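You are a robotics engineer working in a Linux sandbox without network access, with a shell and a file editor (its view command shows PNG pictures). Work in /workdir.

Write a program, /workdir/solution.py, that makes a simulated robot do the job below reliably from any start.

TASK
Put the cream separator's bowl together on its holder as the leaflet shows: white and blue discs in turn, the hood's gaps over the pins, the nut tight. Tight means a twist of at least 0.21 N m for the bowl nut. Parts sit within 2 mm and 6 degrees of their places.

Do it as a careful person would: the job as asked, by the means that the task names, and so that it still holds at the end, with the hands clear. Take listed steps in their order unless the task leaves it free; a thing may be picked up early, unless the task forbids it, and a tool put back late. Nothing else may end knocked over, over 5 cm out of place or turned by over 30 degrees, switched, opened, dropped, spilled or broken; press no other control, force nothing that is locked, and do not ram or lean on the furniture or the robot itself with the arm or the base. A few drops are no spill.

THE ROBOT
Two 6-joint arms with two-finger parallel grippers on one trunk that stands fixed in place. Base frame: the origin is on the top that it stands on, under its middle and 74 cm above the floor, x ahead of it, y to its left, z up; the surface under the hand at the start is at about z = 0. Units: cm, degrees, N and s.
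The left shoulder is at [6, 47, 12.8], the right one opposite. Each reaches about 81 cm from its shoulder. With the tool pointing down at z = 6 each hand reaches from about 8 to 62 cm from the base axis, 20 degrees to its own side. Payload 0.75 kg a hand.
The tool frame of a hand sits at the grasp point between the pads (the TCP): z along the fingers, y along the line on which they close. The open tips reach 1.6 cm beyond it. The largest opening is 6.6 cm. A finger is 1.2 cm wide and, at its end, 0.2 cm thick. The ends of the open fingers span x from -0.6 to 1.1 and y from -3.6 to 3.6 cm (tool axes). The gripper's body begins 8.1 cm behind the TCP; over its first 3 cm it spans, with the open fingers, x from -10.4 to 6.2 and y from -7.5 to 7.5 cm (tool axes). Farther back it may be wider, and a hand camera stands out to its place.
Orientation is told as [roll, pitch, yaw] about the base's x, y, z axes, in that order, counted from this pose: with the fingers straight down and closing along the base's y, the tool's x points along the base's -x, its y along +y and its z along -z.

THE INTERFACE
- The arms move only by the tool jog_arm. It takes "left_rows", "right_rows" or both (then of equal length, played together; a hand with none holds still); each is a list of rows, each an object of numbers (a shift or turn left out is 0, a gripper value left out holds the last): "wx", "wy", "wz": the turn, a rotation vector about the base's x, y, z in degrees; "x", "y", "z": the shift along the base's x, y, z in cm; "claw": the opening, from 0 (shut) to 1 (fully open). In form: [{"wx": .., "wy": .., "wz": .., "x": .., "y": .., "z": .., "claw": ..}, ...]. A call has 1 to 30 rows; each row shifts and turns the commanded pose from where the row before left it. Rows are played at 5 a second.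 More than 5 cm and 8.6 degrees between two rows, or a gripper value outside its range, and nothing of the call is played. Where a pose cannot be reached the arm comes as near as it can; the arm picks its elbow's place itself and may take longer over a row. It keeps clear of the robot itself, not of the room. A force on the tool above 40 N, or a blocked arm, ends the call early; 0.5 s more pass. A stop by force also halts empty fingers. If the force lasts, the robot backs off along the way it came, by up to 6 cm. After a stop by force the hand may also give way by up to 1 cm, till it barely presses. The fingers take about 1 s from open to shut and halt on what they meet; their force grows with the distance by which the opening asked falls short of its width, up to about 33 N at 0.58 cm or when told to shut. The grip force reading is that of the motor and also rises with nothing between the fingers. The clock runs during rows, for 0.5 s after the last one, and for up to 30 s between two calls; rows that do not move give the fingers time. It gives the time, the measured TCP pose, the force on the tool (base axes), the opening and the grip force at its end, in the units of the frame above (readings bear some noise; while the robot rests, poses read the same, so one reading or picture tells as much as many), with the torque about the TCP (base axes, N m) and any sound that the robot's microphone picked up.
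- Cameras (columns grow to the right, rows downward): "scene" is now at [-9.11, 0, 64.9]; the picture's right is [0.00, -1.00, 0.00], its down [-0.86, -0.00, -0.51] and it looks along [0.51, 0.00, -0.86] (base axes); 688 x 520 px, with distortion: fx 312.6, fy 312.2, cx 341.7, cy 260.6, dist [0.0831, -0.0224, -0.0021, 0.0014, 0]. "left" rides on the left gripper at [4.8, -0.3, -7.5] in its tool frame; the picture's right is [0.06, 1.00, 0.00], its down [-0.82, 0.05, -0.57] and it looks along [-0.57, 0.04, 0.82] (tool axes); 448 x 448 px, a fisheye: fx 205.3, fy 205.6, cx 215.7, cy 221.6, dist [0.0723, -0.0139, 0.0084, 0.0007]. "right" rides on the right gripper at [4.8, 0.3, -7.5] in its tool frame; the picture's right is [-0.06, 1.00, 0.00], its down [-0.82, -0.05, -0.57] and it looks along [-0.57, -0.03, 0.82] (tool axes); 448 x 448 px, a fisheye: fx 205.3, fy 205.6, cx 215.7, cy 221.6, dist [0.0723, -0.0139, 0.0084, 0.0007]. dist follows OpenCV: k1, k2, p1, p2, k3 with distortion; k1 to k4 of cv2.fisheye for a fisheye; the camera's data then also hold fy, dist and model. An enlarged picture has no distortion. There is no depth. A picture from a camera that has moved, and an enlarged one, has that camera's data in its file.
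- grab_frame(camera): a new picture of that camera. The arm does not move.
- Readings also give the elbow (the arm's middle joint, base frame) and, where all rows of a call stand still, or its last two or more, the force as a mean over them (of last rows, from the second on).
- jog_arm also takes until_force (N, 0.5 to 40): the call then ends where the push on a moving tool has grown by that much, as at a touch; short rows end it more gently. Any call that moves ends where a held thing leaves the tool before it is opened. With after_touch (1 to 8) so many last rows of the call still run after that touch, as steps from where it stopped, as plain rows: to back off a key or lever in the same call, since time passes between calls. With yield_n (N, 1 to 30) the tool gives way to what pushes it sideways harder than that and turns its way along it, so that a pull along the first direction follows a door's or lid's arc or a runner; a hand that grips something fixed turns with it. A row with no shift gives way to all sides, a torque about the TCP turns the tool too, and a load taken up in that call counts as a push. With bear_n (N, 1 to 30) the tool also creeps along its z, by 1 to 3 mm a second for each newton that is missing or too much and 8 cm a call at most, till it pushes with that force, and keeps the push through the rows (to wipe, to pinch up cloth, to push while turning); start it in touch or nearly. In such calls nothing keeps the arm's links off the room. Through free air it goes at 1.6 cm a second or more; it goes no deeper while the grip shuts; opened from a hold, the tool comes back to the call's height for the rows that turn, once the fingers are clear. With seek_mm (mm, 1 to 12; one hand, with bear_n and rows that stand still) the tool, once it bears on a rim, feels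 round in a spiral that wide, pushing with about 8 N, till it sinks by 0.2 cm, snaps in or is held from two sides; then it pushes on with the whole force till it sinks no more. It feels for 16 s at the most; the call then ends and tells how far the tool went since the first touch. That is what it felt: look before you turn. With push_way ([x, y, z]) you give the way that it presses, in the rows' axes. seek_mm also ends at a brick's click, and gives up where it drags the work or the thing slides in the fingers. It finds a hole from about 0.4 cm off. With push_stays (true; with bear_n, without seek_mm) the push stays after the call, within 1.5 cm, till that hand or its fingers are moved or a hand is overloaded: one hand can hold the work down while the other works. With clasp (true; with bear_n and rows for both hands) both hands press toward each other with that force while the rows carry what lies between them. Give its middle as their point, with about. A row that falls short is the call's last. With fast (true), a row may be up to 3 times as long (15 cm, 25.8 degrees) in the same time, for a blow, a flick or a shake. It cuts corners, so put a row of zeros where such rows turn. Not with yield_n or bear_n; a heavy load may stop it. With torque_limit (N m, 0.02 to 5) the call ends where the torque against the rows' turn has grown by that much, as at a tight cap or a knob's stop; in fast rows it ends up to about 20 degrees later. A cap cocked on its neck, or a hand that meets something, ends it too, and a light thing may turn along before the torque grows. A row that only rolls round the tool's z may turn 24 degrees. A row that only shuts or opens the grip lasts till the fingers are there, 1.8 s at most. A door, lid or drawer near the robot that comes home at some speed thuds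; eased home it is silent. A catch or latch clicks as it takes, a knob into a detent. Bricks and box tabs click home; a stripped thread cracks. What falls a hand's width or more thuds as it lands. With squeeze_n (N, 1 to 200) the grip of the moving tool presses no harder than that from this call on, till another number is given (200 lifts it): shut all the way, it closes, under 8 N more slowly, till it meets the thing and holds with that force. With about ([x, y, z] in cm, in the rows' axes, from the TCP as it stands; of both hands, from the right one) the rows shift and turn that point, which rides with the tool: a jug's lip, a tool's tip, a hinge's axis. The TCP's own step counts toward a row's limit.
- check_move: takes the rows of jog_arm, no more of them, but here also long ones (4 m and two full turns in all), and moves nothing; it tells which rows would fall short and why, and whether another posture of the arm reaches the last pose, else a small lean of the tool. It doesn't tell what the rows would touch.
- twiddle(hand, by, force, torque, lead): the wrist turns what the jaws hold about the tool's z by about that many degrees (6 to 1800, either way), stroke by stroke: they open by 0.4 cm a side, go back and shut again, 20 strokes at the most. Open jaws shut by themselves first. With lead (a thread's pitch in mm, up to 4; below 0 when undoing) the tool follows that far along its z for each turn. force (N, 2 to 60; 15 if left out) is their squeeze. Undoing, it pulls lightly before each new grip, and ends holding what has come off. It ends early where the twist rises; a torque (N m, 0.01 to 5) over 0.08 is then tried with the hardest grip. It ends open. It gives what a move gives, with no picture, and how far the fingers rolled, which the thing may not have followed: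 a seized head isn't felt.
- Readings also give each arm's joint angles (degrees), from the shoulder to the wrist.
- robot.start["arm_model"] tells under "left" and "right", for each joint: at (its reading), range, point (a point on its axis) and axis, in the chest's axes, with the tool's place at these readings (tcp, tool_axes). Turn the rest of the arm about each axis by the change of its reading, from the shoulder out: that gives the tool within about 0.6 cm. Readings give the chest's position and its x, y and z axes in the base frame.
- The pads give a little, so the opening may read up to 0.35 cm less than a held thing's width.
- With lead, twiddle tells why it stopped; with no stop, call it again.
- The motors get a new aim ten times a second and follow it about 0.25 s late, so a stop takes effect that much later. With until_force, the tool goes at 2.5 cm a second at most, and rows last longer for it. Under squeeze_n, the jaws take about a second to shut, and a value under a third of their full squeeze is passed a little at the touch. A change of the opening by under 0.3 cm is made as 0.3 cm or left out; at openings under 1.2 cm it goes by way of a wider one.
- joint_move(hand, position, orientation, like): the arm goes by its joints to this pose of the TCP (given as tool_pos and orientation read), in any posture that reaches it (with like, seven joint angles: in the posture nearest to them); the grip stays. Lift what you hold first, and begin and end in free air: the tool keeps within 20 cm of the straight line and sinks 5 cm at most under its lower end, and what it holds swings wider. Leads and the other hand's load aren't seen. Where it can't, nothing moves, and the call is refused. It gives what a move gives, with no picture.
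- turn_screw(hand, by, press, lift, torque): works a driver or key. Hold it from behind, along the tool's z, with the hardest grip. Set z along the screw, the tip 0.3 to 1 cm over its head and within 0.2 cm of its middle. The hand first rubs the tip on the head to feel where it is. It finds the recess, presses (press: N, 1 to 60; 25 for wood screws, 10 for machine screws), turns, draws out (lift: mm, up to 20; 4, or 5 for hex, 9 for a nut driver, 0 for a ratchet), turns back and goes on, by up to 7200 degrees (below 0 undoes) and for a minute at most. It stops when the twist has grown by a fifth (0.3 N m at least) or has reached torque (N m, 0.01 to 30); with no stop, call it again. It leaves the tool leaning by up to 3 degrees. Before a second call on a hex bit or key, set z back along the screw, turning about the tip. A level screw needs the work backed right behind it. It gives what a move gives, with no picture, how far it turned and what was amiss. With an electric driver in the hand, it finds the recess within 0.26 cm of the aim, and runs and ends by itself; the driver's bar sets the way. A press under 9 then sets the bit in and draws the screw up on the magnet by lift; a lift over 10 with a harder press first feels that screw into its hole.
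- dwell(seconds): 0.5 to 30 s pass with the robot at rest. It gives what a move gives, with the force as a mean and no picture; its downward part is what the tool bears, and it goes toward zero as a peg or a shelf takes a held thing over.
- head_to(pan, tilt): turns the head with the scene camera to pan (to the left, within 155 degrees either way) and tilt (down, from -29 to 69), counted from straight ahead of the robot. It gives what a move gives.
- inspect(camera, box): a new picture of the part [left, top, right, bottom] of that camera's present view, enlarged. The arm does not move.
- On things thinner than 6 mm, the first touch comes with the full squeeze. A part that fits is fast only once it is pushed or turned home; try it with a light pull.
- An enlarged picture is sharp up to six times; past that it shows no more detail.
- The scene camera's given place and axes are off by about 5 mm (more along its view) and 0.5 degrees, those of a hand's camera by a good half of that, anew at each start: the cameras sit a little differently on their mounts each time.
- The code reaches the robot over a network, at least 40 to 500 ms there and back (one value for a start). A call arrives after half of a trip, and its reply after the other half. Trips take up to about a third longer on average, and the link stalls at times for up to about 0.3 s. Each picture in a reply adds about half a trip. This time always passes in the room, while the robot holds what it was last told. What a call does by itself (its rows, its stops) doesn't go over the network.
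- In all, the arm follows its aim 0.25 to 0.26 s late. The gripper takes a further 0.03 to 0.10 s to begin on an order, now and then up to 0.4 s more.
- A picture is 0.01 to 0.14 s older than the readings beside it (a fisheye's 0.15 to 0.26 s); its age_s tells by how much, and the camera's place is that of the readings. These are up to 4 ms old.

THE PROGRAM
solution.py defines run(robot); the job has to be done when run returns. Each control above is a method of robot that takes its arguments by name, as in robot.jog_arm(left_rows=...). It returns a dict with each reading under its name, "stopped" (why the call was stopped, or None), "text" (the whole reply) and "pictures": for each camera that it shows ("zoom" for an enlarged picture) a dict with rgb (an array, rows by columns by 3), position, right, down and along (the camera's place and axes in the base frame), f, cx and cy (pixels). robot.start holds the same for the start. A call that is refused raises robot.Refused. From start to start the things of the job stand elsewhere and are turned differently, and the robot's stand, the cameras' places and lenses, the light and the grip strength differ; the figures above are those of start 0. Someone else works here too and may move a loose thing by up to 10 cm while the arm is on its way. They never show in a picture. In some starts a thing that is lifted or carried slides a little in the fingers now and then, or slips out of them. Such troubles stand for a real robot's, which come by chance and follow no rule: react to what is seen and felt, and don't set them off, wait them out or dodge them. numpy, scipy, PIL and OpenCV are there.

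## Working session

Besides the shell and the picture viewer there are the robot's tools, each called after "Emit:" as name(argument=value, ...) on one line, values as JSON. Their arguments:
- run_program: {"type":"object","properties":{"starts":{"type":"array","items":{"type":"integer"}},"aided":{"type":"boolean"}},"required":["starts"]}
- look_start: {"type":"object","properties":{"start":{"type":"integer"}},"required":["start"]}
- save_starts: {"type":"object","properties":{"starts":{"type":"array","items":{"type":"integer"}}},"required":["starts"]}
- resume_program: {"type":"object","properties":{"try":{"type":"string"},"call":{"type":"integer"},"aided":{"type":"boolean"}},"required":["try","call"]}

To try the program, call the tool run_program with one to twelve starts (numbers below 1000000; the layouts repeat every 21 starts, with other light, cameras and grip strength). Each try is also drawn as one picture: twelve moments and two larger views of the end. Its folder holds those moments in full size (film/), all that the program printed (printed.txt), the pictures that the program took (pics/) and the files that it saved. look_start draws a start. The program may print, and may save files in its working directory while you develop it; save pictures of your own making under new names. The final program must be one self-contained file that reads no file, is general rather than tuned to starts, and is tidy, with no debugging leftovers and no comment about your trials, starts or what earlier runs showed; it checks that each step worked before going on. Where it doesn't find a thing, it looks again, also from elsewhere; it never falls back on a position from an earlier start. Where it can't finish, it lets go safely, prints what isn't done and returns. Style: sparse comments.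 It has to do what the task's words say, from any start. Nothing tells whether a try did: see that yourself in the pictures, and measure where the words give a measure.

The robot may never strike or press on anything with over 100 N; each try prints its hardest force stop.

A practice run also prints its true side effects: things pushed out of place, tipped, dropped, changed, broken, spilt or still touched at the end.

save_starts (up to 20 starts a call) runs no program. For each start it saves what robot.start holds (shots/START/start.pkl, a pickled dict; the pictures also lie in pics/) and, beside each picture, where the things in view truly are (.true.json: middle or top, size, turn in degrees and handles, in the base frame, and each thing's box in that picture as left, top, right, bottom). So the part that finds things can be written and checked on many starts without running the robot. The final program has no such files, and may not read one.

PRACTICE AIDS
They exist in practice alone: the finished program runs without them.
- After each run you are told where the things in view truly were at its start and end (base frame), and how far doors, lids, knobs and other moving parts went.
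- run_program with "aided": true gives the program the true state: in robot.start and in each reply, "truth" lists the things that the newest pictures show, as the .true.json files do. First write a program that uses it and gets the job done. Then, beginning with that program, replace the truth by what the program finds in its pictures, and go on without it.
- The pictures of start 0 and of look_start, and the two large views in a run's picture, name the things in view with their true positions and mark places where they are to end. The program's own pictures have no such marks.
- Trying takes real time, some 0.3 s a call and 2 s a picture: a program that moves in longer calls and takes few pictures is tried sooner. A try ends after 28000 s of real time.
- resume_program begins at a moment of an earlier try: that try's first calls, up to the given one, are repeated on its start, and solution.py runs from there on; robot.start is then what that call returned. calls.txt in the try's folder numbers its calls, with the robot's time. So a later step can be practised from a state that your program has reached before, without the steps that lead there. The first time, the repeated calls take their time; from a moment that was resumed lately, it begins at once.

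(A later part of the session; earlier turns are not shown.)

View /workdir/pics/a.png

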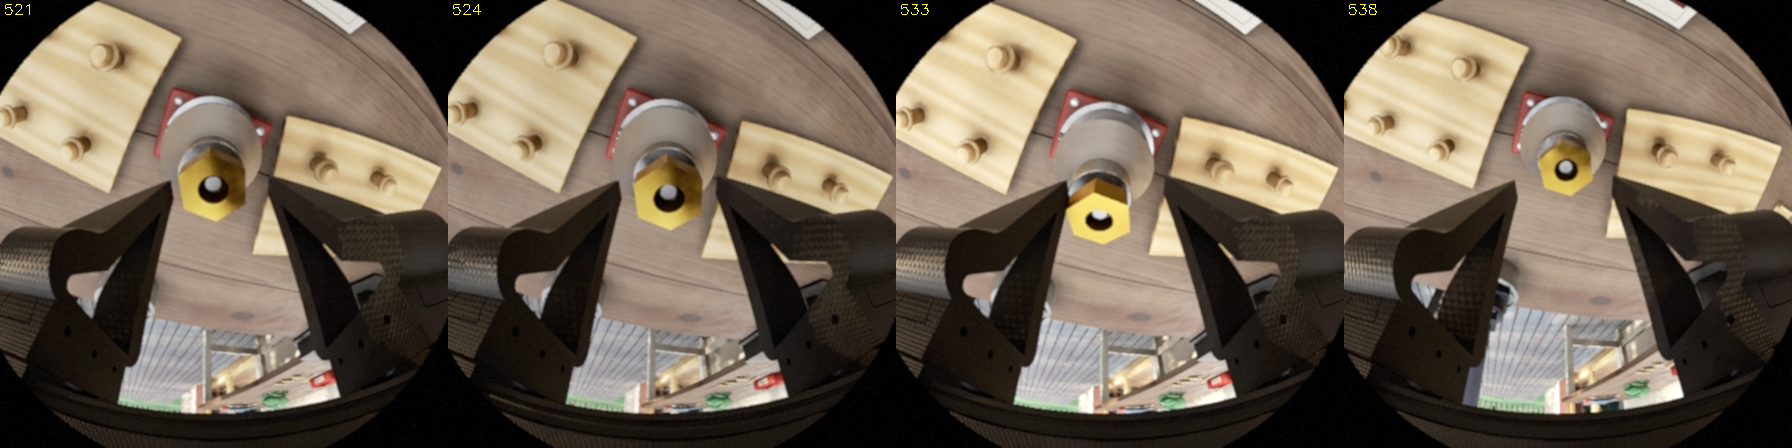

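```bash
cd /workdir && wc -l src/* && cat src/a_geom.py src/b_parts.py
```

```text
  218 src/a_geom.py
  102 src/b_parts.py
  382 src/c_view.py
  275 src/d_arm.py
  212 src/e_room.py
  619 src/f_job.py
 1808 total
"""Puts the cream separator's bowl together on its holder, guided by the cameras."""
import itertools

import cv2
import numpy as np
from scipy.spatial import ConvexHull
from scipy.spatial.transform import Rotation

inv, norm, rad, deg = np.linalg.inv, np.linalg.norm, np.radians, np.degrees
UP = np.array([0.0, 0.0, 1.0])


# ---------------------------------------------------------------- geometry

def rot(vector):
    return cv2.Rodrigues(np.array(vector, float))[0]


def rotvec(R):
    return Rotation.from_matrix(R).as_rotvec()


def frame(R=np.eye(3), p=(0, 0, 0)):
    T = np.eye(4)
    T[:3, :3], T[:3, 3] = R, p
    return T


def upright(p, yaw=0.0):
    return frame(rot(UP * yaw), p)


def apply(T, X):
    return X @ T[:3, :3].T + T[:3, 3]


def unit(v):
    return v / np.maximum(norm(v, axis=-1, keepdims=True), 1e-12)


def nudged(T, step):
    """T turned about its own origin by step[:3] and shifted by step[3:]."""
    return frame(rot(step[:3]) @ T[:3, :3], T[:3, 3] + step[3:])


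def gap(A, B):
    """The step that takes B to A."""
    return np.r_[rotvec(A[:3, :3] @ B[:3, :3].T), A[:3, 3] - B[:3, 3]]


def swing(a, b):
    """The shortest turn from direction a to direction b."""
    axis = np.cross(a, b)
    return rot(unit(axis) * np.arctan2(norm(axis), a @ b))


def yaw_of(T):
    level = swing(T[:3, 2], UP) @ T[:3, 0]
    return np.arctan2(level[1], level[0])


def tilt_of(T):
    return deg(np.arccos(np.clip(T[2, 2], -1, 1)))


def wrap(angle, period=2 * np.pi):
    return (angle + period / 2) % period - period / 2


def spread(tilt, yaw, level, height):
    """Standard deviations of a pose, from degrees and centimetres."""
    return np.array([rad(tilt), rad(tilt), rad(yaw), level, level, height])


# ------------------------------------------------------------------ shapes

class Lathe:
    """A solid of revolution, given by (radius, height) pairs from the bottom up."""

    def __init__(self, profile, at=(0, 0, 0)):
        self.at = np.array(at, float)
        bands = [(*a, *b) for a, b in zip(profile, profile[1:]) if b[1] > a[1]]
        self.r0, self.z0, self.r1, self.z1 = np.array(bands, float).T
        self.middle = self.at + UP * (self.z0[0] + self.z1[-1]) / 2
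        self.reach = np.hypot(max(r for r, _ in profile), (self.z1[-1] - self.z0[0]) / 2)

    def blocks(self, X, eye, grow):
        X, d = (X - self.at)[:, None], (eye - X)[:, None]
        dz = np.where(abs(d[..., 2]) < 1e-6, 1e-6, d[..., 2])
        ta, tb = (self.z0 - X[..., 2]) / dz, (self.z1 - X[..., 2]) / dz
        lo, hi = np.maximum(np.minimum(ta, tb), 1e-4), np.minimum(np.maximum(ta, tb), 1)
        slope = (self.r1 - self.r0) / (self.z1 - self.z0)
        r, dr = self.r0 + grow + slope * (X[..., 2] - self.z0), slope * dz
        a = (d[..., :2] ** 2).sum(-1) - dr ** 2
        b = (X[..., :2] * d[..., :2]).sum(-1) - r * dr
        c = (X[..., :2] ** 2).sum(-1) - r ** 2
        nearest = np.clip(-b / np.where(a > 1e-9, a, 1e-9), lo, hi)
        inside = np.min([(a * t + 2 * b) * t + c for t in (lo, hi, nearest)], axis=0) < 0
        return (inside & (hi > lo)).any(1)


class Hull:
    """The convex solid around some points."""

    def __init__(self, points):
        points = np.array(points, float)
        self.planes = np.unique(ConvexHull(points).equations.round(6), axis=0)
        self.middle = (points.min(0) + points.max(0)) / 2
        self.reach = norm(points - self.middle, axis=1).max()

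    def blocks(self, X, eye, grow):
        height = X @ self.planes[:, :3].T + self.planes[:, 3] - grow
        rate = (eye - X) @ self.planes[:, :3].T
        t = -height / np.where(abs(rate) < 1e-9, 1e-9, rate)
        enter = np.where(rate <= -1e-9, t, 0).max(1)
        leave = np.where(rate > -1e-9, t, 1).min(1)
        return np.maximum(enter, 0) < np.minimum(leave, 1)


def blocked(solids, X, eye, grow):
    out = np.zeros(len(X), bool)
    way = unit(X - eye)
    for solid in solids:
        to = solid.middle - eye
        near = np.flatnonzero((to @ to - (way @ to) ** 2 < (solid.reach + 0.5) ** 2) & ~out)
        if len(near):
            out[near] = solid.blocks(X[near], eye, grow)
    return out


def rectangle(x, y, z):
    return [(x, y, z), (-x, y, z), (-x, -y, z), (x, -y, z)]


def rings(profile, count=12):
    a = np.arange(count) * 2 * np.pi / count
    return np.vstack([np.c_[r * np.cos(a), r * np.sin(a), np.full(count, z)] for r, z in profile])


def loop(corners):
    return list(zip(corners, corners[1:] + corners[:1]))


class Shape:
    """Solids, and the circles, flanks and lines on them that show as edges.

    A circle is (radius, height, wall, x, y); wall is the height of a thin band
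    below it, negative where the band faces inward. A hollow shape shows its inside from below.
    """

    def __init__(self, solids, circles=(), flanks=(), lines=(), inside=None):
        self.solids, self.inside = list(solids), inside
        self.circles = [np.r_[c, 0, 0, 0][:5] for c in circles]
        self.flanks = list(flanks)
        self.lines = [np.array(line, float) for line in lines]

    def edges(self, eye, f, pitch=3.0):
        """Points on the edges that show from eye, some pixels apart, and their directions."""
        if self.inside and norm(eye[:2]) < -1.4 * eye[2]:
            return self.inside.edges(eye, f, pitch)
        lines = list(self.lines)
        for (r0, z0), (r1, z1) in self.flanks:
            c = (r0 + (r1 - r0) / (z1 - z0) * (eye[2] - z0)) / max(norm(eye[:2]), 1e-6)
            if abs(c) < 0.97:
                for a in np.arctan2(eye[1], eye[0]) + np.array([1, -1]) * np.arccos(c):
                    u = np.array([np.cos(a), np.sin(a), 0])
                    lines.append(np.array([u * r0 + UP * z0, u * r1 + UP * z1]))
        X, D, E = [], [], []
        for k, (r, z, wall, x, y) in enumerate(self.circles):
            n = int(np.clip(2 * np.pi * r * f / norm(eye - (x, y, z)) / pitch, 8, 90))
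            a = np.arange(n) * 2 * np.pi / n
            out = np.c_[np.cos(a), np.sin(a), np.zeros(n)]
            top = r * out + (x, y, z)
            band = wall * f * (out * (eye - top)).sum(1) / ((eye - top) ** 2).sum(1)
            wide = band > 2.5
            top[(band > 0) & ~wide, 2] -= abs(wall) / 2
            X += [top, top[wide] - UP * abs(wall)]
            D.append(np.cross(UP, np.r_[out, out[wide]]))
            E.append(np.full(n + wide.sum(), k))
        for k, (a, b) in enumerate(lines, len(self.circles)):
            angle = np.arccos(min(unit(a - eye) @ unit(b - eye), 1))
            n = int(np.clip(angle * f / pitch, 1, 50))
            X.append(a + (np.arange(n)[:, None] + 0.75) / (n + 0.5) * (b - a))
            D.append(np.tile(unit(b - a), (n, 1)))
            E.append(np.full(n, k))
        X, D, E = np.vstack(X), np.vstack(D), np.concatenate(E)
        seen = ~blocked(self.solids, X, eye, -0.02)
        return X[seen], D[seen], E[seen]


class Torus(Shape):
    """A ring of round section that lies on the level 0."""

    def __init__(self, radius, cord):
        super().__init__([])
        self.radius, self.cord = radius, cord

    def edges(self, eye, f, pitch=3.0):
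        n = int(np.clip(2 * np.pi * self.radius * f / norm(eye) / pitch, 8, 90))
        core = rings([(self.radius, self.cord)], n)
        D = np.cross(UP, core) / self.radius
        side = self.cord * unit(np.cross(D, core - eye))
        return np.r_[core + side, core - side], np.r_[D, D], np.repeat([0, 1], n)


class Body:
    """A shape at a pose that is known to within sigma; a held one's pose is in the tool's frame."""

    def __init__(self, shape, T, sigma=np.zeros(6), kind=None, held=False):
        self.shape, self.T, self.sigma, self.kind, self.held = shape, T, sigma, kind, held
        self.support, self.seen = 0.0, 0

    def copy(self):
        return Body(self.shape, self.T.copy(), self.sigma, self.kind, self.held)

    @property
    def p(self):
        return self.T[:3, 3]


# The parts, each with its origin in the middle of its foot (cm).

def turned(profile, circles, flanks, solids=(), lines=(), inside=None):
    sides = [(profile[k], profile[k + 1]) for k in flanks]
    return Shape([Lathe(profile), *solids], circles, sides, lines, inside)


def both_ends(points):
    return [np.array(points, float) * (s, s, 1) for s in (1, -1)]


PIN = [(r, y, z) for r in (3.7, 4.11) for y, z in
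       ((0.3, 1.2), (0.3, 2.64), (0.06, 3), (-0.06, 3), (-0.3, 2.64), (-0.3, 1.2))]
PIN_EDGES = ((0, 1), (1, 2), (3, 4), (4, 5), (6, 7), (7, 8), (9, 10), (10, 11), (1, 7), (2, 8), (3, 9), (4, 10), (6, 11))
PIN_LINES = [line for a, b in PIN_EDGES for line in both_ends([PIN[a], PIN[b]])]
GAP_LINES = [line for y in (0.45, -0.45) for line in both_ends([(3.55, y, 0.5), (3.98, y, 0.5)])]
HEXAGON = [(1.732 * np.cos(a), 1.732 * np.sin(a)) for a in rad(np.arange(30, 390, 60))]

BASE = turned([(3.8, 1.2), (3.8, 1.8), (3.06, 1.8), (2.96, 2.1), (0.7, 2.1), (0.7, 10), (0.39, 10.6)],
              [(3.8, 1.8, 0.6), (3, 2.1, 0.3), (0.7, 2.1), (0.39, 10.6)], [4, 5],
              [Hull(p) for p in both_ends(PIN)], PIN_LINES)
RING = Torus(3.3, 0.2)
CONE = turned([(2.75, 0), (2.75, 0.07), (1.35, 1.7), (1.05, 1.7), (1.05, 5.2), (0.92, 5.7)],
              [(2.75, 0.07, 0.07), (1.35, 1.7), (0.75, 5.7)], [1, 3])
HOLLOW = Shape([], [(3, 0.05), (1.1, 1.95)])
DISC = turned([(3, 0), (3, 0.25), (1.45, 2)], [(3, 0.25, 0.25), (1.1, 2)], [1], inside=HOLLOW)
TOP_DISC = turned([(3, 0), (3, 0.25), (1.4, 2), (1.4, 3.4)], [(3, 0.25, 0.25), (1.4, 3.4), (1.1, 3.4)], [1, 2],
                  inside=HOLLOW)
HOOD = turned([(4.02, 0), (4.02, 0.5), (3.56, 0.5), (3.56, 3.77), (1.83, 5.77), (1.83, 7.2)],
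              [(4.02, 0.5), (3.56, 0.5), (3.56, 3.77), (1.83, 5.77), (1.82, 7.2), (0.75, 7.2)], [2, 3, 4],
              lines=GAP_LINES)
NUT = Shape([Hull([(x, y, z) for x, y in HEXAGON for z in (0, 1.3)])], [(0.72, 1.3)],
            lines=[line for z in (0, 1.3) for line in loop([(x, y, z) for x, y in HEXAGON])])
HOLDER = Shape([Hull(rectangle(5.12, 3.52, 0) + rectangle(5.12, 3.52, 1.03)),
                Hull(rectangle(2.43, 1.82, 1) + rectangle(2.43, 1.82, 2.5))],
               [(0.36, 1.22, 0, x, y) for x, y, _ in rectangle(4.12, 2.52, 0)],
               lines=loop(rectangle(5.12, 3.52, 1.03)) + loop(rectangle(2.43, 1.82, 2.5))
               + loop(rectangle(1.52, 0.92, 2.5)))
MACHINE = turned([(8.7, 0), (8.7, 1.2), (6.3, 2.7), (5.2, 12), (7.15, 12), (7.15, 18.7), (3, 18.7), (3, 25),
                  (9.45, 25), (11.55, 33.3)], [(8.7, 1.2, 1.2), (7.15, 18.7), (9.45, 25), (11.55, 33.3), (10.85, 33.3)], [8])
SPOUTS = np.array([[(7, 0, 14), (13.8, 0, 11.5)], [(5.44, 4.41, 17.5), (10.72, 8.68, 15)]])
LEAFLET = Shape([], lines=loop([(21, 0, 0.5), (-21, 0, 0.5), (-21, 14.1, 26.5), (21, 14.1, 26.5)]))


def pegs(side):
    """Where the pegs stand on the board left (1) or right (-1) of the holder."""
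    return np.array([(x, y, 2) for x in (-9.2, 0, 9.2) for y in (-4.6, 4.6) if (x, y) != (-side * 9.2, 4.6)])


def board(side):
    """A drying board with all its discs."""
    solids = [Hull(rectangle(13.79, 8.98, 0) + rectangle(13.79, 8.98, 0.97))]
    solids += [Lathe([(3, 0), (3, 0.25), (1.4, 2), (1.4, 3.4)], p) for p in pegs(side)]
    return Shape(solids, [(3, 2.25, 0.25, x, y) for x, y, _ in pegs(side)], lines=loop(rectangle(13.79, 8.98, 0.97)))


def fingers(opening):
    """The two fingers in the tool's frame."""
    wedge = [(1.0, -0.1, 1.65), (-0.3, -0.1, 1.65), (1.0, 0.3, 1.65), (-2.7, 0.5, -5.3),
             (1.9, 0.5, -3.6), (2.05, 2.9, -3.6), (-2.7, 3, -5.3)]
    knuckle = [(x, y, z) for x in (-2.5, 2.5) for y in (0.55, 3.5) for z in (-3.6, -8)]
    tip = [[(0.75, 0, 1.6), (-0.22, 0, 1.6)], [(-0.22, 0, 1.6), (-2.32, 0.57, -4.07)],
           [(0.75, 0.2, 1.6), (1.49, 1.75, -2.07)]]

    def pair(points):
        return [(np.array(points) + (0, opening / 2, 0)) * (1, s, 1) for s in (1, -1)]
    return (Shape([Hull(p) for p in pair(wedge) + pair(knuckle)]),
            Shape([], lines=[line for ends in tip for line in pair(ends)]))


class Kind:
    """What a thing looks like: its edges, its colour and where that shows, its bulk and its symmetry."""

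    def __init__(self, name, shape, colour, skin, bulk, period=0):
        self.name, self.shape, self.colour, self.period = name, shape, colour, rad(period)
        self.skin, self.bulk, self.profile = rings(skin), rings(bulk), bulk
        self.middle = self.skin.mean(0)
        self.radius, self.height = np.max(bulk, axis=0)


HOLDER_KIND = Kind("holder", HOLDER, "red", [(3, 1.03), (1.7, 2.5)], [(5.1, 0), (2.4, 2.5)], 180)
MACHINE_KIND = Kind("separator", MACHINE, "red", [(7.5, 2), (6, 6)], [(8.7, 0)])
KINDS = {kind.name: kind for kind in (
    Kind("base", BASE, "steel", [(3.4, 1.8), (2, 2.1), (0.7, 4)], [(1.1, 0), (3.9, 1.2), (4.1, 3), (0.7, 3.1), (0.7, 7), (0.4, 10.6)], 180),
    Kind("ring", RING, "black", [(3.3, 0.25)], [(3.5, 0), (3.5, 0.4)]),
    Kind("cone", CONE, "brass", [(2, 0.95), (1.05, 3)], [(2.75, 0), (1.3, 1.7), (1, 5.7)]),
    Kind("white disc", DISC, "white", [(2.2, 1.15)], [(3, 0), (1.45, 2)]),
    Kind("blue disc", DISC, "blue", [(2.2, 1.15)], [(3, 0), (1.45, 2)]),
    Kind("top disc", TOP_DISC, "red", [(2.2, 1.15), (1.4, 2.7)], [(3, 0), (1.4, 2), (1.4, 3.4)]),
    Kind("hood", HOOD, "steel", [(3.56, 2), (2.7, 4.8), (1.3, 7.2)], [(4, 0), (3.56, 3.8), (1.83, 5.8), (1.83, 7.2)], 180),
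    Kind("nut", NUT, "brass", [(1.15, 1.3)], [(1.7, 0), (1.7, 1.3)], 60))}


def hand_balls(opening):
    """Balls that fill the hand, as centres in the tool's frame and radii."""
    finger = [(0.25, 0.1, 1.2, 0.5), (0.2, 0.4, 0, 0.9), (0, 0.8, -1.5, 1.4), (-0.2, 1.3, -3.4, 2.1), (0, 1.5, -6, 2.5)]
    return np.array([(x, s * (opening / 2 + y), z, r) for x, y, z, r in finger for s in (1, -1)]
                    + [(x, y, -9.7, 2.2) for x in (-1.5, 1.5) for y in (-5.5, -2, 2, 5.5)]
                    + [(4.8, 0, -8.8, 2.3), (4.5, 0, -12.5, 2.5), (-5, 0, -10.6, 2.8), (-8, 0, -10.6, 2.6),
                       (0, 0, -14, 4), (0, 0, -20, 4.5)])
```

```bash
cd /workdir && cat src/c_view.py
```

```text
# ------------------------------------------------------------------ seeing

def ramp(values, zero, one):
    return np.clip((values - zero) / (one - zero), 0, 1)


class View:
    """A picture with its lens and its camera's pose."""

    def __init__(self, picture):
        self.rgb, self.model, self.dist = picture["rgb"], picture.get("model"), picture.get("dist")
        self.f = np.array([picture["f"], picture.get("fy", picture["f"])])
        self.c = np.array([picture["cx"], picture["cy"]])
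        u, _, v = np.linalg.svd(np.array([picture[k] for k in ("right", "down", "along")]).T)
        self.T = frame(u @ v, picture["position"])
        self.hand = np.eye(4)
        self.soft = cv2.GaussianBlur(self.rgb.astype(np.float32), (0, 0), 0.6)
        self.tone = np.sqrt(self.soft + 8)
        self.slopes, self.tints = {}, {}

    def project(self, X):
        P = (X - self.T[:3, 3]) @ self.T[:3, :3]
        if self.model == "fisheye":
            r = np.maximum(np.hypot(P[..., 0], P[..., 1]), 1e-9)
            t, k = np.arctan2(r, P[..., 2]), self.dist
            q = np.minimum(t * t, 3)
            t = t * (1 + q * (k[0] + q * (k[1] + q * (k[2] + q * k[3]))))
            return P[..., :2] * (t / r)[..., None] * self.f + self.c
        x, y = (P[..., k] / np.maximum(P[..., 2], 1e-3) for k in (0, 1))
        if self.model == "radial":
            k1, k2, p1, p2, k3 = self.dist
            q = np.minimum(x * x + y * y, 2.5)
            g = 1 + q * (k1 + q * (k2 + q * k3))
            x, y = (x * g + 2 * p1 * x * y + p2 * (q + 2 * x * x),
                    y * g + 2 * p2 * x * y + p1 * (q + 2 * y * y))
        return np.stack([x, y], -1) * self.f + self.c

    def ground(self, uv, z):
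        """Where the ray through a pixel meets the level z."""
        d = (np.asarray(uv, float) - self.c) / self.f
        for _ in range(12):
            t = norm(d) + 1e-9
            way = self.T[:3, :3] @ (np.r_[d * np.sin(t) / t, np.cos(t)] if self.model == "fisheye" else np.r_[d, 1])
            d = d + 0.7 * (uv - self.project(self.T[:3, 3] + way)) / self.f
        return self.T[:3, 3] + way * (z - self.T[2, 3]) / way[2]

    def shows(self, uv, margin=4):
        h, w = self.rgb.shape[:2]
        ok = (uv > margin).all(-1) & (uv[..., 0] < w - margin) & (uv[..., 1] < h - margin)
        if self.model == "fisheye":
            ok &= norm((uv - self.c) / self.f, axis=-1) < 1.17
        return ok

    @staticmethod
    def sample(image, uv):
        flat = np.clip(uv, -9, 9999).reshape(-1, 2).astype(np.float32)
        grid = np.resize(flat, (len(flat) // 512 + 1, 512, 2))
        out = cv2.remap(image, grid, None, cv2.INTER_LINEAR, borderMode=cv2.BORDER_REPLICATE)
        return out.reshape(-1, *image.shape[2:])[:len(flat)].reshape(*uv.shape[:-1], *image.shape[2:])

    def agreement(self, uv, n, blur):
        """How far the picture has an edge across n at each of these pixels, from -1 to 1."""
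        if blur not in self.slopes:
            gx, gy = (cv2.Sobel(self.tone, cv2.CV_32F, a, 1 - a) / 8 for a in (1, 0))
            field = np.dstack([(gx * gx - gy * gy).sum(2), 2 * (gx * gy).sum(2), (gx * gx + gy * gy).sum(2)])
            field = cv2.GaussianBlur(field, (0, 0), 0.7)
            field = field[..., :2] / (field[..., 2:] + 0.08)
            self.slopes[blur] = cv2.GaussianBlur(field, (0, 0), blur) if blur else field
        g = self.sample(self.slopes[blur], uv)
        return g[..., 0] * (n[..., 0] ** 2 - n[..., 1] ** 2) + g[..., 1] * 2 * n[..., 0] * n[..., 1]

    def tint(self, colour):
        """How far each pixel has this colour, from 0 to 1."""
        if not self.tints:
            c = np.log(self.soft + 6)
            red, blue, light = c[..., 0] - c[..., 1], c[..., 2] - c[..., 1], c.mean(2)
            lit = light >= min(3.6, light.max())
            light = light - np.median(light[lit])
            cool = blue - red - np.clip(np.median((blue - red)[lit]) + 0.43, -0.2, 0)
            grey, glare = ramp(cool, 0.45, 0.25), ramp(self.soft[..., 1], 215, 250)
            self.tints = {"brass": ramp(blue - 0.45 * glare, -0.5, -0.75), "blue": ramp(cool, 0.25, 0.5),
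                          "red": ramp(red, 0.6, 0.85) * ramp(blue, -0.9, -0.6), "black": ramp(light, -0.4, -0.8),
                          "white": ramp(cool, -0.38, -0.22) * ramp(light, -0.4, 0) * grey,
                          "steel": ramp(cool + 0.3 * light, -0.5, 0.1) * ramp(light, -0.8, -0.3) * grey}
        return self.tints[colour]

    def scale(self, p):
        return self.f[0] / norm(p - self.T[:3, 3])

    def crossings(self, uv, n, reach):
        """Offsets and strengths of the edges met along the normals."""
        s = np.arange(-reach - 1, reach + 1.01, 0.5)
        line = uv[:, None] + n[:, None] * s[:, None]
        side = np.c_[-n[:, 1], n[:, 0]][:, None]
        left, mid, right = (self.sample(self.tone, line + k * side) for k in (-1.2, 0, 1.2))
        tone = (left + mid + right) / 3
        g = norm(tone[:, 2:] - tone[:, :-2], axis=2)
        along = norm(left - right, axis=2)[:, 2:-2] / 2.4
        a, b, c = g[:, :-2], g[:, 1:-1], g[:, 2:]
        strength = np.where((b >= a) & (b > c) & (b > 1.5 * along), b, 0)
        return s[2:-2] + np.clip(0.25 * (a - c) / np.minimum(a - 2 * b + c, -1e-6), -0.3, 0.3), strength

    def place(self, body):
        return self.T @ self.hand @ body.T if body.held else body.T

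    def unhidden(self, W, bodies, grow):
        ok = self.shows(self.project(W))
        for body in bodies:
            if ok.any():
                back = inv(self.place(body))
                ok[ok] = ~blocked(body.shape.solids, apply(back, W[ok]), apply(back, self.T[:3, 3]), grow)
        return ok

    def outline(self, body, others=(), pitch=3.0):
        """The body's edge points that show: in its own frame, their directions and edge numbers."""
        T = self.place(body)
        X, D, E = body.shape.edges(apply(inv(T), self.T[:3, 3]), self.f[0], pitch)
        ok = self.unhidden(apply(T, X), [other for other in others if other is not body], 0.08)
        return X[ok], D[ok], E[ok]

    def normals(self, T, X, D):
        uv = self.project(apply(T, X))
        t = unit(self.project(apply(T, X + 0.01 * D)) - uv)
        return uv, np.stack([t[..., 1], -t[..., 0]], -1)


def fit(view, bodies, camera=None, cover=(), reaches=(5, 4, 3, 2, 2, 1.5)):
    """Moves the bodies, and the camera if its sigma is given, till their edges meet the picture's."""
    everything = [*bodies, *cover]
    start = [b.T.copy() for b in bodies] + [view.T.copy()]
    sigma = np.concatenate([b.sigma for b in bodies] + [np.zeros(6) if camera is None else camera])
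    prior = 1 / np.maximum(sigma, 1e-6) ** 2
    normal = np.diag(prior)
    for turn, reach in enumerate(reaches):
        if turn % 2 == 0:
            marks = [view.outline(b, everything) for b in bodies]
            owner = np.concatenate([np.full(len(m[0]), k) for k, m in enumerate(marks)])
            if not len(owner):
                break
        uv, n = map(np.vstack, zip(*(view.normals(view.place(b), *m[:2]) for b, m in zip(bodies, marks))))
        offsets, strength = view.crossings(uv, n, reach)
        merit = np.minimum(strength, 1.5) ** 0.7 * (strength > 0.12)
        for scale in (0.6 * reach, 0.4 * reach, 0.3 * reach):
            W = np.vstack([apply(view.place(b), m[0]) for b, m in zip(bodies, marks)])
            now = view.project(W)
            miss = offsets - ((now - uv) * n).sum(1)[:, None]
            weight = merit / (1 + (miss / scale) ** 2) ** 2
            pick = np.arange(len(W)), weight.argmax(1)
            miss, weight = miss[pick], weight[pick] * 2
            g = np.stack([((view.project(W + e) - now) * n).sum(1) for e in np.eye(3) * 1e-3], 1) * 1e3
            J = np.zeros((len(W), len(prior)))
            for k, b in enumerate(bodies):
                i = owner == k
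                axes = (view.T @ view.hand)[:3, :3] if b.held else np.eye(3)
                J[i, 6 * k:6 * k + 6] = np.c_[np.cross(W[i] - view.place(b)[:3, 3], g[i]) @ axes, g[i] @ axes]
                if not b.held:
                    J[i, -6:] = -np.c_[np.cross(W[i] - view.T[:3, 3], g[i]), g[i]]
            drift = np.concatenate([gap(T, T0) for T, T0 in zip([b.T for b in bodies] + [view.T], start)])
            normal = J.T @ (J * weight[:, None]) + np.diag(prior)
            step = np.linalg.solve(normal, J.T @ (weight * miss) - prior * drift).reshape(-1, 6)
            for b, s in zip([*bodies, view], step):
                b.T = nudged(b.T, s)
    doubt = np.sqrt(np.diag(inv(normal))).reshape(-1, 6)
    for k, b in enumerate(bodies):
        mine = owner == k
        b.seen, b.doubt = mine.sum(), doubt[k]
        b.support = np.mean((abs(miss[mine]) < 0.8) & (weight[mine] > 0.05)) if b.seen else 0.0
    return doubt[-1]


def grid(*axes):
    return np.stack(np.meshgrid(*axes, indexing="ij"), -1).reshape(-1, len(axes))


def span(half, step):
    return np.arange(-round(half / step), round(half / step) + 1) * step


def scan(view, W, D, pivot, steps, blur):
    """The agreement of edge points with the picture after each of these steps about the pivot."""
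    n = view.normals(np.eye(4), W, D)[1]
    scores = []
    for part in np.array_split(steps, len(steps) * len(W) // 200000 + 1):
        R = Rotation.from_rotvec(part[:, :3]).as_matrix().transpose(0, 2, 1)
        P = (W - pivot) @ R + pivot + part[:, None, 3:]
        uv = view.project(P)
        if abs(steps[:, :3]).max() > 0.2:
            t = unit(view.project(P + 0.01 * D @ R) - uv)
            n = np.stack([t[..., 1], -t[..., 0]], -1)
        scores.append(view.agreement(uv, n, blur).mean(1))
    return np.concatenate(scores)


def edge_points(view, bodies, others, most=250):
    marks = [(view.place(b), *view.outline(b, others)[:2]) for b in bodies]
    W, D = np.vstack([apply(T, X) for T, X, _ in marks]), np.vstack([D @ T[:3, :3].T for T, _, D in marks])
    keep = np.linspace(0, len(W) - 1, min(most, len(W))).astype(int)
    return W[keep], D[keep]


def shift_camera(view, bodies, others, steps, blur=1.0):
    W, D = edge_points(view, bodies, others)
    if len(W) > 10:
        step = steps[scan(view, W, D, view.T[:3, 3], steps, blur).argmax()]
        R = rot(-step[:3])
        view.T = frame(R @ view.T[:3, :3], view.T[:3, 3] - R @ step[3:])


def shift_body(view, body, others, steps, blur=1.0):
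    W, D = edge_points(view, [body], others, 150)
    if len(W) > 10:
        T = view.place(body)
        T = nudged(T, steps[scan(view, W, D, T[:3, 3], steps, blur).argmax()])
        body.T = inv(view.T @ view.hand) @ T if body.held else T


def shifts(level, step, height=0.0, rise=0.4):
    return grid([0], [0], [0], span(level, step), span(level, step), span(height, rise))


def lines_shown(view, body, others):
    """How well a body's straight edges show, on both sides of its x axis."""
    X, D, E = view.outline(body, others, 2.0)
    uv, n = view.normals(view.place(body), X, D)
    first = len(body.shape.circles)
    mine = (E >= first) & (E < first + len(body.shape.lines))
    mine[mine] = ~((norm(uv[mine, None] - uv[~mine], axis=2) < 3.5) & (abs(n[mine] @ n[~mine].T) > 0.8)).any(1)
    X, uv, n = X[mine], uv[mine], n[mine]
    contrast = norm(view.sample(view.tone, uv + 1.5 * n) - view.sample(view.tone, uv - 1.5 * n), axis=1)
    merit = view.agreement(uv, n, 0) * np.minimum(contrast, 1.5)
    sides = np.bincount(2 * (X[:, 0] > 0) + (X[:, 1] > 0), merit, 4).reshape(2, 2)
    return (1.5 * sides.min(1).sum() + 0.25 * sides.sum()) / np.sqrt(len(uv) + 10)


def gaps_shown(view, hood, others, angles):
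    """For each turn of the hood, how far its flange's colour breaks off where the gaps would be."""
    W = apply(view.place(hood), rings([(3.88, 0.5)], 360))
    seen = view.unhidden(W + 0.05 * view.place(hood)[:3, 2], [hood, *others], 0.06)
    if seen.sum() < 50:
        return 0.0
    around, tone = rad(np.flatnonzero(seen)), view.sample(view.tone, view.project(W[seen]))
    usual = np.median(tone[abs(wrap(around[:, None] - around)).argsort(1)[:, :50]], axis=1)
    odd = ramp(norm(tone - usual, axis=1), 1.5, 3) - 0.4
    off = deg(abs(wrap(around - angles[:, None], np.pi)))
    return 0.3 * np.select([off < 6.8, off < 11], [1, -1.5]) @ odd


def turn_body(view, body, others, angles):
    """Turns a body about its own axis by the angle at which it shows best."""
    turned = [Body(body.shape, body.T @ upright((0, 0, 0), angle), held=body.held) for angle in angles]
    others = [other for other in others if other is not body]
    scores = np.array([lines_shown(view, b, others) for b in turned])
    if body.shape is HOOD:
        scores += gaps_shown(view, body, others, angles)
    body.T = turned[np.argmax(scores - 0.01 * abs(angles))].T


def shift_ring(view, ring, others, steps):
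    """Shifts a ring to where the picture gets lighter all round its outer edge."""
    outside, inside = (apply(ring.T, rings([(RING.radius + r, RING.cord)], 48)) for r in (0.32, 0.08))
    seen = view.unhidden(outside + UP * RING.cord, others, 0.3)
    outside, inside = (view.sample(view.tone, view.project(W + steps[:, None, 3:])).mean(2) for W in (outside, inside))
    ring.T = nudged(ring.T, steps[(np.minimum(outside - inside, 4) @ seen).argmax()])


def cord_shown(view, T, others):
    """The share of a ring's length that is darker than both its sides in some colour."""
    core = apply(T, rings([(RING.radius, RING.cord)], 48))
    side = 0.45 * unit(np.cross(np.roll(core, 1, 0) - np.roll(core, -1, 0), core - view.T[:3, 3]))
    left, middle, right = (view.sample(view.tone, view.project(core + k * side)) for k in (-1, 0, 1))
    seen = view.unhidden(core, others, 0.3)
    return ramp((np.minimum(left, right) - middle).max(1), 0.2, 1.2) @ seen / max(seen.sum(), 16)


def likeness(view, body, others=()):
    """How well a body's edges and colour agree with the picture; about 0 for chance and 1 at best."""
    T, kind = view.place(body), body.kind
    X, D, _ = view.outline(body, others)
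    if len(X) < 12:
        return 0.0
    edges = view.agreement(*view.normals(T, X, D), 0).mean()
    if kind is None or kind.colour == "steel":
        return edges
    if kind.shape is RING:
        return edges * ramp(cord_shown(view, T, others), 0.3, 0.62)
    skin = apply(T, kind.skin)
    from_above = (view.T[:3, 3] - T[:3, 3]) @ T[:3, 2] > 0
    skin = skin[view.unhidden(skin, [b for b in others if b is not body] + [body] * int(from_above), -0.15)]
    if len(skin) < 2:
        return 0.0
    return edges * ramp(view.sample(view.tint(kind.colour), view.project(skin)).mean(), 0.05, 0.35)


def blobs(view, kind, level, count):
    """Pixels where a patch of about the kind's size and colour lies over the bench."""
    size = kind.radius * view.scale(view.ground(np.array(view.rgb.shape[1::-1]) / 2, 0)) / 2
    small = cv2.resize(view.tint(kind.colour), None, fx=0.5, fy=0.5, interpolation=cv2.INTER_AREA)
    if kind.shape is RING:
        wide = cv2.morphologyEx(small, cv2.MORPH_OPEN, np.ones((int(size / 3) + 3,) * 2))
        peak = cv2.GaussianBlur(small - cv2.dilate(wide, np.ones((5, 5))), (0, 0), 0.8 * size)
    else:
        peak = cv2.GaussianBlur(small, (0, 0), 0.6 * size) - 0.8 * cv2.GaussianBlur(small, (0, 0), 1.5 * size)
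    tops = np.argwhere((peak >= cv2.dilate(peak, np.ones((int(size) + 2,) * 2))) & (peak > 0.02))
    found = []
    for v, u in sorted(tops, key=lambda top: -peak[tuple(top)]):
        uv = np.array([u, v]) * 2 + 0.5
        p = view.ground(uv, level + kind.middle[2])
        near = view.model != "fisheye" or view.scale(p) > 5
        if view.shows(uv) and near and -8 < p[0] < 64 and abs(p[1]) < 76 and norm(view.project(p) - uv) < 3:
            found.append((peak[v, u], uv, p))
        if len(found) == count:
            break
    return found


def attitudes(kind, tilts):
    yaws = np.arange(0, kind.period, rad(12 if kind.shape is NUT else 5)) if kind.shape in (NUT, HOLDER) else [0]
    out = []
    for tilt in rad(tilts):
        count = max(1, round(30 * np.sin(tilt)))
        for a in np.arange(count) * 2 * np.pi / count:
            out += [rot([tilt * np.cos(a), tilt * np.sin(a), 0]) @ rot(UP * yaw) for yaw in yaws]
    return out


def rough_pose(view, kind, uv, level, turns, others):
    """The best of these attitudes for a thing that rests on the level near a pixel, and its score."""
    best, half = (-1, None), 0.5 + kind.radius * (1.1 if kind.shape is RING else 0.7)
    steps = shifts(half, max(0.2, half / 16))
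    for R in turns:
        height = level - ((kind.bulk - kind.middle) @ R.T)[:, 2].min()
        middle = view.ground(uv, height)
        if kind.shape is RING and abs(R[:, 2] @ unit(view.T[:3, 3] - middle)) < 0.3:
            continue
        body = Body(kind.shape, frame(R, middle - R @ kind.middle), kind=kind)
        W, D = edge_points(view, [body], others, 70)
        if len(W) > 12:
            scores = scan(view, W, D, middle, steps, max(1, round(view.scale(middle) * max(0.13, half / 25))))
            if scores.max() > best[0]:
                body.T = nudged(body.T, steps[scores.argmax()])
                best = scores.max(), body
    return best


def refine(view, body, others, tilt):
    """Brings a body that is roughly right onto the picture's edges."""
    steps = grid(*[span(rad(tilt), rad(2))] * 2, [0], *[span(0.3, 0.1)] * 2, [0])
    steps[:, 3:] -= np.cross(steps[:, :3], view.place(body)[:3, :3] @ body.kind.middle)
    shift_body(view, body, others, steps)
    fit(view, [body], None, others, (3, 2))
    if body.kind.period:
        turn_body(view, body, others, span(body.kind.period / 2, rad(2)))
    fit(view, [body], None, others, (3, 2, 2, 1.5))


def find(views, kind, level=0.0, tilts=(0,), count=1, known=(), covers=()):
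    """The things of a kind that show best in these views, each with its likeness as its support."""
    spots = sorted(((*blob, view) for view in views for blob in blobs(view, kind, level, count + 8)),
                   key=lambda spot: -spot[0])
    chosen, turns = [], attitudes(kind, tilts)
    for _, uv, p, view in spots:
        margin = min(*uv, *(view.rgb.shape[1::-1] - uv)) / view.scale(p)
        twin = [c for c in chosen if norm(c[0] - p) < 2.5]
        if twin and twin[0][1] < min(margin, kind.radius + 3):
            twin[0][1:] = margin, uv, view
        elif not twin and len(chosen) < 2 * count + 8 and all(norm((p - b.p)[:2]) > 2 for b in known):
            chosen.append([p, margin, uv, view])
    rough = [(*rough_pose(view, kind, uv, level, turns, covers), view) for _, _, uv, view in chosen]
    found = []
    for _, body, view in sorted(rough, key=lambda r: -r[0])[:count + 4]:
        if body is not None:
            body.sigma = spread(4 if len(tilts) > 1 else 0.3, 3, 0.5, 0.15 if len(tilts) < 4 else 0.5)
            refine(view, body, covers, 6 if len(tilts) > 1 else 0)
            body.support, body.view = likeness(view, body, covers), view
            found.append(body)
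    best = []
    for body in sorted(found, key=lambda b: -b.support):
        if all(norm((body.p - b.p)[:2]) > 2.5 for b in best):
            best.append(body)
    return best[:count]
```

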